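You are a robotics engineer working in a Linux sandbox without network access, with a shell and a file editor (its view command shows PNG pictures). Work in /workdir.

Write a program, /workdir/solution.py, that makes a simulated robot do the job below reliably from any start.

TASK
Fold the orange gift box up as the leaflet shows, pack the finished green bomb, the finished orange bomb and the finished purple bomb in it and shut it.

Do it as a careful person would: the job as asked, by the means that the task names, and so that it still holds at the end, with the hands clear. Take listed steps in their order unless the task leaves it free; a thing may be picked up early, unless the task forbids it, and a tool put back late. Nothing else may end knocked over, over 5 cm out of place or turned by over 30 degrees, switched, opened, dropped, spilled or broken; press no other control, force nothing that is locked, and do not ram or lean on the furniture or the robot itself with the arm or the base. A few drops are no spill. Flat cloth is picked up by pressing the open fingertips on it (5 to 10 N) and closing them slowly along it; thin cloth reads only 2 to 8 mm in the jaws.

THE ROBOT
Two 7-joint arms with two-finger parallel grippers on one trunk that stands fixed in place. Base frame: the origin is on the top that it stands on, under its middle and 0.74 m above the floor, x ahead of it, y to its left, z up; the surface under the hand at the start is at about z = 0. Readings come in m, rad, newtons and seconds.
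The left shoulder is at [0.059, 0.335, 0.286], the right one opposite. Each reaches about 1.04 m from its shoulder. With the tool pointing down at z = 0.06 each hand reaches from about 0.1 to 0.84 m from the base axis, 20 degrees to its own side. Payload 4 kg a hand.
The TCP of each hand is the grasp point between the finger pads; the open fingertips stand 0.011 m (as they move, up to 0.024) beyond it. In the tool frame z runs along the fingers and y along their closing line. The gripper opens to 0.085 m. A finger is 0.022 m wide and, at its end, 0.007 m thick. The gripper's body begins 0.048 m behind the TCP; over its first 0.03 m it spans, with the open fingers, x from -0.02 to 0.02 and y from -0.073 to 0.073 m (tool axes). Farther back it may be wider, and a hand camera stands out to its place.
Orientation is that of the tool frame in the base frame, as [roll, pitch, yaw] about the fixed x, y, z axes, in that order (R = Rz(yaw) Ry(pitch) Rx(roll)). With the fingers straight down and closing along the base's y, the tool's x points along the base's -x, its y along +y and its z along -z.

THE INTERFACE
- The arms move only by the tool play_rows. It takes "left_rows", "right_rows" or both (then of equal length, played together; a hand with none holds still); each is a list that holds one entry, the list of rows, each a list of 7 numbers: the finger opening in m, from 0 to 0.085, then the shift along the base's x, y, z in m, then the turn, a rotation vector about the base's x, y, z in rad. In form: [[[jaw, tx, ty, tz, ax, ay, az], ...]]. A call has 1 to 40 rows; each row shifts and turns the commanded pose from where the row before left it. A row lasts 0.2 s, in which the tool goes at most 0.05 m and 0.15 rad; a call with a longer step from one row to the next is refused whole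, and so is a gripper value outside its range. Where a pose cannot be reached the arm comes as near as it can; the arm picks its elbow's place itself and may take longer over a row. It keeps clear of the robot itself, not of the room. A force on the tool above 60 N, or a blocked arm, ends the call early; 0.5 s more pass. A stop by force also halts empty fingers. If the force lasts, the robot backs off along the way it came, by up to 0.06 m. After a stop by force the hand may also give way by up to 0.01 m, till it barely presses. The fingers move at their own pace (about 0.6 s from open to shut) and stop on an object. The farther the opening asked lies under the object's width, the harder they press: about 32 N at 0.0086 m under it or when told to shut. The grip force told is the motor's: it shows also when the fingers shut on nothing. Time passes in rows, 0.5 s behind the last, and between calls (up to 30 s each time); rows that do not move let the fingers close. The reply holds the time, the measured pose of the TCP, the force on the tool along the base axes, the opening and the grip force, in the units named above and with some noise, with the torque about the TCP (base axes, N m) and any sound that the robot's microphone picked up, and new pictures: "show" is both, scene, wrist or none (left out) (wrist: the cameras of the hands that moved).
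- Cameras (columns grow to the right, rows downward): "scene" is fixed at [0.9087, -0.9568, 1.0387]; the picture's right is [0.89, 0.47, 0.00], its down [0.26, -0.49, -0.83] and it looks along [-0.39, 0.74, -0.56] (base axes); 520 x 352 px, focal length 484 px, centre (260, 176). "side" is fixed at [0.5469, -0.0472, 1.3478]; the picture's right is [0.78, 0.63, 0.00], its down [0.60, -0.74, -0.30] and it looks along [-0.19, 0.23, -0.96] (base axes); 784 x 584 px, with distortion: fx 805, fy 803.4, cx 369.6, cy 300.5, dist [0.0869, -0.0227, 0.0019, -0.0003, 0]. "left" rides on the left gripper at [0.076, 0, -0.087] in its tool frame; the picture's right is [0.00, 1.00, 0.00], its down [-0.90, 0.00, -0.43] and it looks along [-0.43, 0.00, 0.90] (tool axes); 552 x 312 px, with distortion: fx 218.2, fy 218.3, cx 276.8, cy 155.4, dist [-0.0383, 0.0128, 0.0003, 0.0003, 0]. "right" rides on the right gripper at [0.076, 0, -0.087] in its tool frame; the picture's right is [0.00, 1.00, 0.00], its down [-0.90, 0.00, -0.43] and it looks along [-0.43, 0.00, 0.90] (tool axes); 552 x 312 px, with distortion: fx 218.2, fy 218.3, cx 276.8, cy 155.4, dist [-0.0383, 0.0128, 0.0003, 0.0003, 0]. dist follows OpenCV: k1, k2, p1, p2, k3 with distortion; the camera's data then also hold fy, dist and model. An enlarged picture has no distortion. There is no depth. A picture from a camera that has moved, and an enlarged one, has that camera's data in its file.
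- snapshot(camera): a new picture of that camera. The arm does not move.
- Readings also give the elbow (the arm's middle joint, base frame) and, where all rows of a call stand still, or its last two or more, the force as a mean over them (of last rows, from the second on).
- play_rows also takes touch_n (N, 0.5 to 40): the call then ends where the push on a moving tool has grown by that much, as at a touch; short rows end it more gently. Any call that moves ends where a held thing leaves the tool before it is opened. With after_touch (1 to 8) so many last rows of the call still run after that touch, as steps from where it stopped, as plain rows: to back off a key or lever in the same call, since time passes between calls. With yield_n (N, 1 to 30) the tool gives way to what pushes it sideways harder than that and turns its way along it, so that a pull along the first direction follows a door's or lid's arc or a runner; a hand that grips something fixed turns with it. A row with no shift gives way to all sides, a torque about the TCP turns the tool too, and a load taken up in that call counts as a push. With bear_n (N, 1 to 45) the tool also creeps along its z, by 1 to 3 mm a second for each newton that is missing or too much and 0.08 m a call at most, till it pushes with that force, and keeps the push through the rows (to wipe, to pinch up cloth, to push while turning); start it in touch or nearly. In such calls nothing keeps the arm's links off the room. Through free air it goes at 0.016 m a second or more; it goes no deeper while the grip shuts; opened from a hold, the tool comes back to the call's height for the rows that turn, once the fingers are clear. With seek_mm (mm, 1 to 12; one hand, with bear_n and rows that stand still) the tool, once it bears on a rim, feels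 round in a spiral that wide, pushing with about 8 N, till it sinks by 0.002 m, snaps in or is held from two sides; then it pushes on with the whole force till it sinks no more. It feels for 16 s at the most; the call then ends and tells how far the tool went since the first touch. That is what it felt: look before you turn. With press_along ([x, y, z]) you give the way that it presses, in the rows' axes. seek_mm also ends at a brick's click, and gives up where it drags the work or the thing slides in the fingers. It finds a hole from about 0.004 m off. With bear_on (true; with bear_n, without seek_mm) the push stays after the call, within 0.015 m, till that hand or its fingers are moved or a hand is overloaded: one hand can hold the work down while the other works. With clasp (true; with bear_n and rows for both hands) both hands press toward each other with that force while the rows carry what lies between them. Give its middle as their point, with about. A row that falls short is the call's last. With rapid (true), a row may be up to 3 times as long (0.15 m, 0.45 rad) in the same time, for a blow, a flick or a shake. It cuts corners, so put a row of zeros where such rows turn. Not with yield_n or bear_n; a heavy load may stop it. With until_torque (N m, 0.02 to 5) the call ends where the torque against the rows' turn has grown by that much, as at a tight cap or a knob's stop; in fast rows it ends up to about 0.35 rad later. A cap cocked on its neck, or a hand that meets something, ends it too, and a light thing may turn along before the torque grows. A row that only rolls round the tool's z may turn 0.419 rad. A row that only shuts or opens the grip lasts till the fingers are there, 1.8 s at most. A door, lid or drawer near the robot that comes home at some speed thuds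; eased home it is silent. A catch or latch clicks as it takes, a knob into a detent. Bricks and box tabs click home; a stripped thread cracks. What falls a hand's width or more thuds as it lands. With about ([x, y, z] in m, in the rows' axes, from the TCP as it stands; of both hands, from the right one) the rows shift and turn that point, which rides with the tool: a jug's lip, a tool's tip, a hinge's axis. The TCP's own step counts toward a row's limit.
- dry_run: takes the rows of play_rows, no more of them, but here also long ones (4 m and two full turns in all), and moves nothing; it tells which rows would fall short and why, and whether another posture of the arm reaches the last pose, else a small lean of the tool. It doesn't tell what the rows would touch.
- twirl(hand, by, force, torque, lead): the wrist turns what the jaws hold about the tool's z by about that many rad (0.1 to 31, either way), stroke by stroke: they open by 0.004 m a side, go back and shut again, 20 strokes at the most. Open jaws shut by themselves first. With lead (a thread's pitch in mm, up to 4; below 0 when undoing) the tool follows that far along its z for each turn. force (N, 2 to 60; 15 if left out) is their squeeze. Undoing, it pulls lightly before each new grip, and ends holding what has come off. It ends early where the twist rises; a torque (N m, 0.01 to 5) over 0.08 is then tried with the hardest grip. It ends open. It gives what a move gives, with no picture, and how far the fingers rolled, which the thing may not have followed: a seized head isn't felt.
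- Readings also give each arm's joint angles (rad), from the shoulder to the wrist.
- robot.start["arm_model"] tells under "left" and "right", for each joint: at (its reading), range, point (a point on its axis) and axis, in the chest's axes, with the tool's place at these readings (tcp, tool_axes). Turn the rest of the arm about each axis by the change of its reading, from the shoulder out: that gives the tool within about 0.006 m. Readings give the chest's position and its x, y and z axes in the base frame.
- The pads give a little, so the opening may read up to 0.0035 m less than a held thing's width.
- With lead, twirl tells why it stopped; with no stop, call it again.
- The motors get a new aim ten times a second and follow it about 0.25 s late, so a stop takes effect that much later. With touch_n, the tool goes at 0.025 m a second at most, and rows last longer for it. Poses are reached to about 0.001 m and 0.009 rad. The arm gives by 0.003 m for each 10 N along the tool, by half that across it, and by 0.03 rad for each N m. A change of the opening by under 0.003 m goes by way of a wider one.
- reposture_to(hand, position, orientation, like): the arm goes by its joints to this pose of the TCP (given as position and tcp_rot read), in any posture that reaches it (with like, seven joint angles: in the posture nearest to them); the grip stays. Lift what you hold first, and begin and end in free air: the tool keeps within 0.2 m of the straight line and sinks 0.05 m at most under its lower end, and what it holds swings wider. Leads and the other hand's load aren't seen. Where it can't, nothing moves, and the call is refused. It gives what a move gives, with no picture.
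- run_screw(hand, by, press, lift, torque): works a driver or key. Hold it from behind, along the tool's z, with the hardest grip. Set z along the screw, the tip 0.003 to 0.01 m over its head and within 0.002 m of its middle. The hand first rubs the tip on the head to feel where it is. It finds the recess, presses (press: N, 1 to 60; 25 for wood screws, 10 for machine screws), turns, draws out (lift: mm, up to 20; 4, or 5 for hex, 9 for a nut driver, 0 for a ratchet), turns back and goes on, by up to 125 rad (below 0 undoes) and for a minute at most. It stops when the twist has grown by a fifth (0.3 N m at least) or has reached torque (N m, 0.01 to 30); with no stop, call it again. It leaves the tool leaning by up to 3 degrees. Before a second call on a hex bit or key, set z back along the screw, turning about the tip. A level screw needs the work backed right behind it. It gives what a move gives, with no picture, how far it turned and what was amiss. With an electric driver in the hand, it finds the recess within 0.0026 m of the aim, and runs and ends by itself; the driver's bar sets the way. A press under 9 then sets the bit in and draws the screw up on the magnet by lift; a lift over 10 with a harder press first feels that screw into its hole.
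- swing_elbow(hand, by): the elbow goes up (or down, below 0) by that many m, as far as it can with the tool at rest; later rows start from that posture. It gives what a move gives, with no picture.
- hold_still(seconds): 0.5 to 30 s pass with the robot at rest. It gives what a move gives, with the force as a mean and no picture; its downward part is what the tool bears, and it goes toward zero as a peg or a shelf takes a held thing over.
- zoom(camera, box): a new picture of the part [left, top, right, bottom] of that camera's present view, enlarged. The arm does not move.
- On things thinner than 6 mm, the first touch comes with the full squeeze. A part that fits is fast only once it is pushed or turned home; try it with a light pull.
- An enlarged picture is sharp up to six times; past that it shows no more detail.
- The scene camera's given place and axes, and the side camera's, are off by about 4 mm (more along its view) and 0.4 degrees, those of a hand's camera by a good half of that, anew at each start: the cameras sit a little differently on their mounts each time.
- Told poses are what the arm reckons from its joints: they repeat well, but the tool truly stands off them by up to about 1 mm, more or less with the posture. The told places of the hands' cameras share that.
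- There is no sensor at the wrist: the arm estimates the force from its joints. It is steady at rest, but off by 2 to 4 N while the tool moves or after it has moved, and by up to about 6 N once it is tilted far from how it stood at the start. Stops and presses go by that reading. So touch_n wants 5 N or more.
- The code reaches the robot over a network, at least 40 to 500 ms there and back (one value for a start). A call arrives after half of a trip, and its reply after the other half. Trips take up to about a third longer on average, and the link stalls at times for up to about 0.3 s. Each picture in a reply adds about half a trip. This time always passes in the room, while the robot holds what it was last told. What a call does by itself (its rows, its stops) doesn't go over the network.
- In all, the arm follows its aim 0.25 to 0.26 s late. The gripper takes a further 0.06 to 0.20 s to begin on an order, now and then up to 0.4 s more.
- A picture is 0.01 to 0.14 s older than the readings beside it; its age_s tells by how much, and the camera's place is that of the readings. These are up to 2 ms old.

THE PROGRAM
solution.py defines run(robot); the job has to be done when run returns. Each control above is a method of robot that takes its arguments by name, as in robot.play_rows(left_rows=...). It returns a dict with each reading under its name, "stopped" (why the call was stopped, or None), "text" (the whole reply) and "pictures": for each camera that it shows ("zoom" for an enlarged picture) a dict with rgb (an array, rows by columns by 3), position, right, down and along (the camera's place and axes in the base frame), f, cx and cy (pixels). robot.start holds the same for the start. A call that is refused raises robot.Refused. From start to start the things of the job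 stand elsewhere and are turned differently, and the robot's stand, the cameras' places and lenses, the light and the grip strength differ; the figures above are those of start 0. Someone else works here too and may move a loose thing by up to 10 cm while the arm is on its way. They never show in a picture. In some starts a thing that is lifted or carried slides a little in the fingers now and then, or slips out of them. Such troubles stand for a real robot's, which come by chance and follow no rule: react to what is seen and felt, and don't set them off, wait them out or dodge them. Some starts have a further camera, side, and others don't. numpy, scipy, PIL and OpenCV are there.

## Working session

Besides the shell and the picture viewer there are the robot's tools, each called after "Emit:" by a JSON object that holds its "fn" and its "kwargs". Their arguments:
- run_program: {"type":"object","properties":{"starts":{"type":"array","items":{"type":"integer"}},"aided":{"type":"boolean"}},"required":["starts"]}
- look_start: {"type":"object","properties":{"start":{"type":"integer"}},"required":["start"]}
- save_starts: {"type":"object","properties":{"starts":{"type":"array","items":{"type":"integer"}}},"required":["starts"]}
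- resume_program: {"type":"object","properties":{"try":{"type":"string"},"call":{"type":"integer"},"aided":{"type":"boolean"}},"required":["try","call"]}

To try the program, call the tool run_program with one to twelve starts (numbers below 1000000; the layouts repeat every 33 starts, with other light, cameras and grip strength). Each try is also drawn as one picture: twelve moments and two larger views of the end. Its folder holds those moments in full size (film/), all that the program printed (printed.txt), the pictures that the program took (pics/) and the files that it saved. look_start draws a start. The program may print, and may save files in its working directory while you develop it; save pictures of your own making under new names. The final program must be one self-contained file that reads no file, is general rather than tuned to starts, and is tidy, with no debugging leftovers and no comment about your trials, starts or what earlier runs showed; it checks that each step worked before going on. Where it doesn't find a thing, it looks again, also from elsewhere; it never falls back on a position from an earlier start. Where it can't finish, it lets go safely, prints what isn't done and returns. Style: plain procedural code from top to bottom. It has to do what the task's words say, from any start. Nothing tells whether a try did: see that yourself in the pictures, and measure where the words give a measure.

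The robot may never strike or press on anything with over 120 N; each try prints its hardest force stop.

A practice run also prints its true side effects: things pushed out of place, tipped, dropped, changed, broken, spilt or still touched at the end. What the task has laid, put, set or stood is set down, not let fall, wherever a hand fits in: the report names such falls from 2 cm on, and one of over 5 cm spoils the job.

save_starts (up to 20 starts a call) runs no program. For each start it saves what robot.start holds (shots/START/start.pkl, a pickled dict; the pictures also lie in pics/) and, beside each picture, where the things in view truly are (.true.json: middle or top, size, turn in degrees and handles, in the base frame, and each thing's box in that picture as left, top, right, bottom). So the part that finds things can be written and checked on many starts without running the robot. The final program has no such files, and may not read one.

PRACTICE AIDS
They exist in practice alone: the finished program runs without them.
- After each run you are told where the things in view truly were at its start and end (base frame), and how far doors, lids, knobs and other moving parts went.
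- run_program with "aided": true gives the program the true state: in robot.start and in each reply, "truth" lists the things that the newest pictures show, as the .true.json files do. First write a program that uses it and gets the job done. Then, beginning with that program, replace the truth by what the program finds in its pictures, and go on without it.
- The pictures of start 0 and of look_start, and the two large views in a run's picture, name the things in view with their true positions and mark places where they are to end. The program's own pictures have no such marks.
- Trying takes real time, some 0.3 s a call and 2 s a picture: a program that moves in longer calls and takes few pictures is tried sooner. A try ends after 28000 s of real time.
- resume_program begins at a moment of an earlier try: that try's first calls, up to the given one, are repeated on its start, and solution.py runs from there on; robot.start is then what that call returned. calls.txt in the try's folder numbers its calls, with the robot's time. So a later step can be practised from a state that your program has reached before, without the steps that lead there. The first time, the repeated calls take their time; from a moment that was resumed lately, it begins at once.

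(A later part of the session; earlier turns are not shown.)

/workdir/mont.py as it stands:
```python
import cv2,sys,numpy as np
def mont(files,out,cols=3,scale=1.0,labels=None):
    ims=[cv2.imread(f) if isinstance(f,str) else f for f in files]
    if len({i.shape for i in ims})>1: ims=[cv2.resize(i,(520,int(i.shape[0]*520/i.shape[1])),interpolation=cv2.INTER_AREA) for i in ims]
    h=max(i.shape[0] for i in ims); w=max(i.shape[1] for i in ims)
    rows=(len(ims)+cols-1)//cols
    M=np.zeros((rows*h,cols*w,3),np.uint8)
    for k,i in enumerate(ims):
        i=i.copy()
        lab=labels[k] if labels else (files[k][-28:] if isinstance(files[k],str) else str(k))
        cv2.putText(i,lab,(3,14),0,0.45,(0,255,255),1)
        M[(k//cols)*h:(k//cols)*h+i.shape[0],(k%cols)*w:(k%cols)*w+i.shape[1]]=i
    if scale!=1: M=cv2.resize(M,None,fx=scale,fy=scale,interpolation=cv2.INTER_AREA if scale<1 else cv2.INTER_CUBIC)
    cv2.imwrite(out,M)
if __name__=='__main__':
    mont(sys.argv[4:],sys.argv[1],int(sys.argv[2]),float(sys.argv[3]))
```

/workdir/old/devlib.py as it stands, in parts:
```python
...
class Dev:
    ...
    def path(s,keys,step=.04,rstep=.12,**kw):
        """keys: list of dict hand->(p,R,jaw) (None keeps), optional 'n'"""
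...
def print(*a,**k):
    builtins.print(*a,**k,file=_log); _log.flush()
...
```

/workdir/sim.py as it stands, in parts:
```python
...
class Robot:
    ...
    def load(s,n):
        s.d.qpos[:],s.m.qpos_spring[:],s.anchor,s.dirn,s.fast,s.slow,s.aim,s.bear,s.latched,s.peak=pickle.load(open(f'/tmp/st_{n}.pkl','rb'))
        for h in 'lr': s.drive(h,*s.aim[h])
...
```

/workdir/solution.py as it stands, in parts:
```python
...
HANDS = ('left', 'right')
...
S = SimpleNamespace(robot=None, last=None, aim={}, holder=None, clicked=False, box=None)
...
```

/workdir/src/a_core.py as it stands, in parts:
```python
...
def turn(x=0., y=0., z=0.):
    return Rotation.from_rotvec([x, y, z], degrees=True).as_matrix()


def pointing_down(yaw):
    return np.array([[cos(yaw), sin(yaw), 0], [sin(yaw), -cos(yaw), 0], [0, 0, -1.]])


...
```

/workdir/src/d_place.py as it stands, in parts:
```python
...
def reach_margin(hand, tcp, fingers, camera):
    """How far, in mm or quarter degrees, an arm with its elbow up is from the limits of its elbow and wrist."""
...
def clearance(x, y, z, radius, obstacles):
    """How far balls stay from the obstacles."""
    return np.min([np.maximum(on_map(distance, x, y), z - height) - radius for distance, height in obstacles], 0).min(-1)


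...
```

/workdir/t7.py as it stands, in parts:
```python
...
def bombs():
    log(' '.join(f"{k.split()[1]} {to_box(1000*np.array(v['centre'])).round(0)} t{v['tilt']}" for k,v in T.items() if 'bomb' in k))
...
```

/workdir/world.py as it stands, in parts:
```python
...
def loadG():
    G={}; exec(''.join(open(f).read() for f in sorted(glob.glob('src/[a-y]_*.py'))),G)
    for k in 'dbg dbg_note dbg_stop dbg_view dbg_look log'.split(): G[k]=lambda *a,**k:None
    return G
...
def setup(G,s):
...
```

View /workdir/v/a.png

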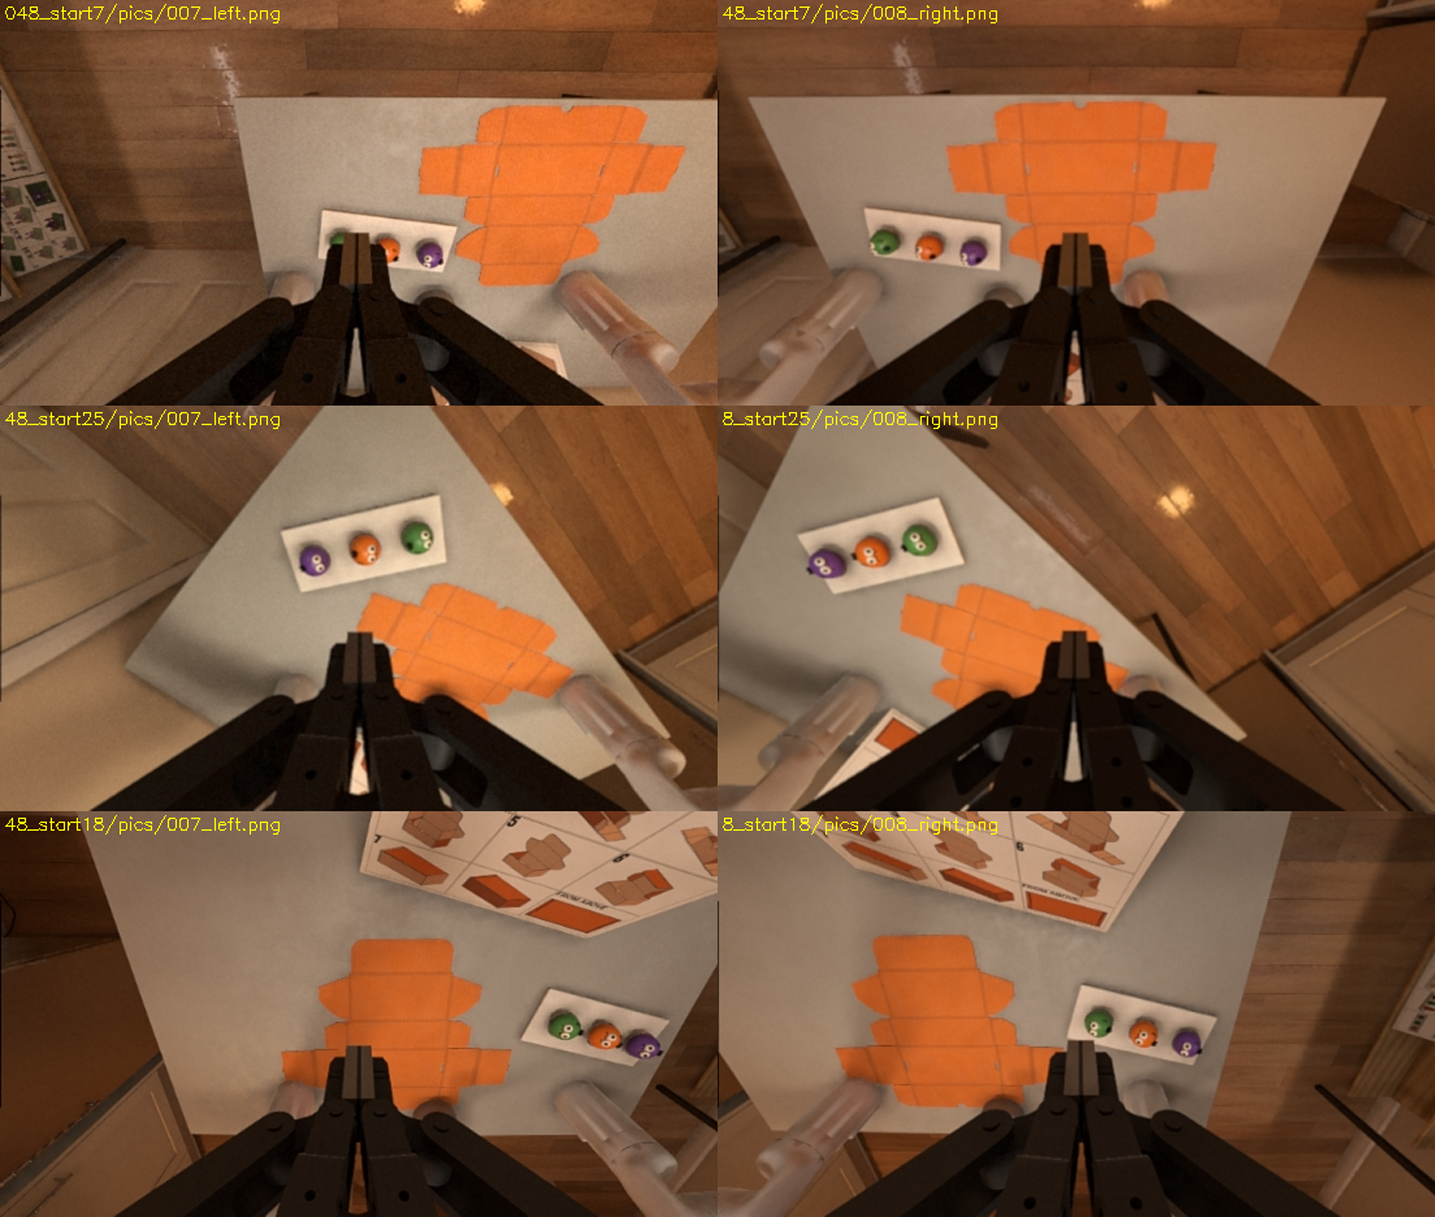

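```bash
cd /workdir; cat > /tmp/q.py <<'E'
import sys; sys.path.insert(0,'/workdir')
from world import *
G=loadG(); globals().update({k:v for k,v in G.items() if not k.startswith('__')})
for n in range(33):
    setup(G,n); o=f"{n:2d} box {S.box.round().astype(int)} "
    for c,p in S.bombs.items():
        best=[]
        for f in (0,10,20):
            m=-999
            for h in HANDS:
                for yaw in range(-180,180,15):
                    ax=turn(z=yaw)@turn(y=f)@pointing_down(0); tcp=p-ax[:,2]*14
                    b=tcp+(HAND_BALLS[:,:3]*[1,1,-1]+[0,0,24])@ax.T
                    r=min(reach_margin(h,np.array([tcp,tcp+[0,0,110]]),ax[:,2],ax[:,0]).min(),clearance(b[:,0],b[:,1],b[:,2],HAND_BALLS[:,3],S.robot_parts+S.things[2:]))
                    m=max(m,r)
            best.append(int(m))
        o+=f" {c[0]}({p[0]:.0f},{p[1]:.0f})"+(str(best) if best[0]<30 else '')
    print(o)
E
python3 /tmp/q.py; ls runs/045*/pics | head -30; python3 -c "
import json
for t in json.load(open('shots/7/pics/'+[f for f in __import__('os').listdir('shots/7/pics') if f.endswith('side.true.json')][0]))['things']: print(str(t)[:230])"
```

```text
 0 box [319 187 115]  g(327,549) o(240,574) p(154,599)
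 1 box [ 263 -156   58]  g(276,148) o(242,231) p(208,314)
 2 box [ 229 -287   95]  g(176,159) o(264,177) p(352,196)
 3 box [ 397 -177   58]  g(357,205) o(285,259) p(213,314)
 4 box [ 291 -233   76]  g(239,179) o(313,231) p(386,283)
 5 box [339 110  88]  g(333,518) o(249,551) p(166,584)
 6 box [ 310 -227   61]  g(393,239) o(303,245) p(213,252)
 7 box [ 344 -185   91]  g(198,213) o(185,124) p(173,35)
 8 box [ 363 -229   93]  g(409,178) o(319,190) p(230,202)
 9 box [ 231 -212  112]  g(399,231) o(313,204) p(227,177)
10 box [ 182 -135  119]  g(196,302) o(202,212) p(207,122)
11 box [ 246 -229   49]  g(345,156) o(262,190) p(178,223)
12 box [ 285 -223  134]  g(389,180) o(327,245) p(264,310)[23, 69, 96]
13 box [309 -44 117]  g(306,407)[18, 71, 122] o(307,317)[8, 61, 112] p(308,227)
14 box [ 204 -101   58]  g(392,200) o(451,131) p(509,63)
15 box [ 275 -306   68]  g(204,135) o(119,164) p(34,193)
16 box [ 305 -148   85]  g(319,365)[22, 74, 125] o(276,286) p(233,207)
17 box [ 243 -214  109]  g(318,143) o(321,233) p(324,323)[24, 77, 128]
18 box [138  99 -89]  g(263,-218) o(241,-305) p(219,-392)[-42, 10, 48]
19 box [ 272 -184   61]  g(336,308) o(354,220) p(371,132)
20 box [ 262 -105  122]  g(251,388)[-36, 15, 65] o(239,299) p(228,210)
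21 box [296 146 101]  g(189,597) o(261,543) p(333,489)
22 box [ 247 -147  120]  g(221,326)[19, 57, 73] o(220,236) p(219,146)
23 box [290 143  70]  g(96,574)[7, 60, 111] o(184,553)[16, 69, 120] p(271,532)
24 box [ 352 -108  115]  g(375,265) o(294,227) p(212,190)
25 box [168 -54  68]  g(414,87) o(395,175) p(375,263)
26 box [ 182  -82 -151]  g(195,433)[-64, -13, 35] o(204,344)[6, 35, 56] p(213,254)
27 box [ 312 -199  120]  g(50,186) o(140,179) p(230,173)
28 box [ 175 -195   59]  g(312,305)[14, 67, 117] o(380,246) p(449,188)
29 box [ 231 -112   67]  g(323,290)[26, 79, 130] o(380,220) p(437,151)
30 box [141  80 -81]  g(270,-258) o(249,-346)[-6, 41, 77] p(229,-433)[-38, 13, 63]
31 box [252 -91  78]  g(-2,159) o(86,178) p(174,196)
32 box [ 316 -106   67]  g(232,415)[-43, 7, 57] o(279,338)[-7, 42, 84] p(325,261)
223_side.json
223_side.png
224_scene.json
224_scene.png
225_zoom.json
225_zoom.png
237_right.json
237_right.png
244_side.json
244_side.png
256_right.json
256_right.png
263_side.json
263_side.png
277_right.json
277_right.png
282_side.json
282_side.png
283_zoom.json
283_zoom.png
285_side.json
285_side.png
300_zoom.json
300_zoom.png
308_side.json
308_side.png
309_zoom.json
309_zoom.png
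{'name': 'orange gift box', 'centre': [0.344, -0.185, 0.001], 'size': [0.214, 0.102, 0.002], 'yaw': 91.0, 'tilt': 0, 'foot_top_z': [0.0, 0.003], 'box': [434, 219, 555, 349]}
{'name': 'finished green bomb', 'centre': [0.198, 0.213, 0.038], 'size': [0.056, 0.056, 0.052], 'yaw': -178.0, 'tilt': 0, 'foot_top_z': [0.012, 0.064], 'box': [274, 138, 307, 171]}
{'name': 'orange gift box inside', 'top': [0.34, -0.185, 0.003], 'size': [0.172, 0.076], 'yaw': 91.0}
{'name': 'finished orange bomb', 'centre': [0.185, 0.124, 0.038], 'size': [0.056, 0.056, 0.052], 'yaw': 160.0, 'tilt': 0, 'foot_top_z': [0.012, 0.064], 'box': [300, 183, 333, 215]}
{'name': 'finished purple bomb', 'centre': [0.173, 0.035, 0.038], 'size': [0.056, 0.056, 0.052], 'yaw': 177.0, 'tilt': 0, 'foot_top_z': [0.012, 0.064], 'box': [326, 227, 358, 259]}
{'name': 'orange gift box front wall', 'centre': [0.429, -0.184, 0.001], 'moves': 'turns', 'axis': [0.01, -1.0, 0.0], 'pivot': [0.395, -0.185, 0.001], 'now': 0.0, 'shut_open': [90.0, 0.0], 'box': [479, 196, 570, 311]}
{'name': 'orange gift box left front ear', 'centre': [0.429, -0.311, 0.001], 'handles': [[0.426, -0.328, 0.001]], 'moves': 'turns', 'axis': [-1.0, -0.01, 0.0], 'pivot': [0.431, -0.288, 0.001], 'now': -0.0, 'shut_open': [90.0, 0.0]
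{'name': 'orange gift box left outer wall', 'centre': [0.346, -0.327, 0.001], 'moves': 'turns', 'axis': [-1.0, -0.01, 0.0], 'pivot': [0.345, -0.292, 0.001], 'now': -0.0, 'shut_open': [90.0, 0.0], 'box': [510, 312, 581, 380]}
{'name': 'orange gift box back wall', 'centre': [0.258, -0.187, 0.001], 'moves': 'turns', 'axis': [-0.01, 1.0, 0.0], 'pivot': [0.292, -0.186, 0.001], 'now': -0.0, 'shut_open': [90.0, 0.0], 'box': [404, 257, 509, 372]}
{'name': 'orange gift box right front ear', 'centre': [0.426, -0.057, 0.001], 'handles': [[0.422, -0.041, 0.001]], 'moves': 'turns', 'axis': [1.0, 0.01, 0.0], 'pivot': [0.428, -0.08, 0.001], 'now': -0.0, 'shut_open': [90.0, 0.0], 
{'name': 'orange gift box left wall top', 'centre': [0.346, -0.364, 0.001], 'moves': 'turns', 'axis': [-1.0, -0.01, 0.0], 'pivot': [0.346, -0.361, 0.001], 'now': -0.0, 'shut_open': [90.0, 0.0], 'box': [537, 344, 582, 381]}
{'name': 'orange gift box left back ear', 'centre': [0.262, -0.313, 0.001], 'handles': [[0.266, -0.33, 0.001]], 'moves': 'turns', 'axis': [-1.0, -0.01, 0.0], 'pivot': [0.259, -0.291, 0.001], 'now': 0.0, 'shut_open': [90.0, 0.0], '
{'name': 'orange gift box right outer wall', 'centre': [0.342, -0.044, 0.001], 'moves': 'turns', 'axis': [1.0, 0.01, 0.0], 'pivot': [0.342, -0.078, 0.001], 'now': -0.0, 'shut_open': [90.0, 0.0], 'box': [409, 189, 478, 255]}
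{'name': 'orange gift box right inner wall', 'centre': [0.341, 0.029, 0.001], 'handles': [[0.34, 0.056, 0.001]], 'moves': 'turns', 'axis': [1.0, 0.01, 0.0], 'pivot': [0.341, -0.004, 0.001], 'now': -0.0, 'shut_open': [90.0, 0.0], '
{'name': 'orange gift box left inner wall', 'centre': [0.347, -0.4, 0.001], 'handles': [[0.347, -0.426, 0.001]], 'moves': 'turns', 'axis': [-1.0, -0.01, 0.0], 'pivot': [0.346, -0.367, 0.001], 'now': -0.0, 'shut_open': [90.0, 0.0],
{'name': 'orange gift box right wall top', 'centre': [0.341, -0.007, 0.001], 'moves': 'turns', 'axis': [1.0, 0.01, 0.0], 'pivot': [0.341, -0.01, 0.001], 'now': -0.0, 'shut_open': [90.0, 0.0], 'box': [409, 188, 452, 224]}
```

```bash
cd /workdir; d=$(ls -d runs/045*); python3 mont.py v/a.png 2 1 $d/pics/225_zoom.png $d/pics/237_right.png $d/pics/283_zoom.png $d/pics/309_zoom.png; cat $d/log.txt | head -20 | cut -c1-200
```

```text
at r [410 147 35] F[-0 -1 -1] g60 [352 -194 91] BW=87 FW=91 L=-25 LLW=99 RLW=98 TF=45
55:55.3/0.2 54:55.3/0.1 53:53.2/0.0 52:53.2/0.2 51:51.1/0.0 50:51.1/0.0 49:50.4/2.2 48:50.4/4.4 
lifted 50.4 4.3
green [410. 147. 148.] t0 orange [321. 161.  38.] t0 purple [232. 175.  38.] t0
over r [16 -3 62] F[ 0 1 -1] g50 [352 -194 91] BW=87 FW=91 L=-25 LLW=99 RLW=98 TF=45
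down r [16 -3 28] F[ 0 -0 0] g50 [352 -194 91] BW=87 FW=91 L=-25 LLW=99 RLW=98 TF=45
green [15. -4. 32.] t0 orange [321. 161.  38.] t0 purple [232. 175.  38.] t0
up r [ 16 -9 137] F[-0 1 -2] g53 [352 -194 91] BW=87 FW=91 L=-25 LLW=99 RLW=98 TF=45
green [17. -4. 29.] t0 orange [321. 161.  38.] t0 purple [232. 175.  38.] t0
pushed r [ -5 -0 138] F[-1 1 -1] g0 [352 -194 91] BW=87 FW=91 L=-25 LLW=99 RLW=98 TF=45
green [67. -2. 29.] t0 orange [321. 161.  38.] t0 purple [232. 175.  38.] t0
green [67. -2. 29.] t0 orange [321. 161.  38.] t0 purple [232. 175.  38.] t0
at r [321 161 36] F[ 1 0 -2] g60 [352 -194 91] BW=87 FW=91 L=-25 LLW=99 RLW=98 TF=45
55:55.3/0.0 54:55.3/0.0 53:53.2/0.1 52:53.2/0.0 51:51.4/0.1 50:50.8/0.1 49:50.4/3.0 48:50.4/3.9 
lifted 50.4 4.7
green [67. -2. 29.] t0 orange [321. 161. 148.] t0 purple [232. 175.  38.] t0
over r [-14 -4 63] F[-0 -0 -1] g50 [352 -194 91] BW=87 FW=91 L=-25 LLW=99 RLW=98 TF=45
down r [-14 -4 28] F[0 0 0] g50 [352 -194 91] BW=87 FW=91 L=-25 LLW=99 RLW=98 TF=45
green [67. -2. 29.] t0 orange [-14.  -4.  32.] t0 purple [232. 175.  38.] t0
up r [-14 -9 138] F[-0 1 -1] g53 [352 -194 91] BW=87 FW=91 L=-25 LLW=99 RLW=98 TF=45
```

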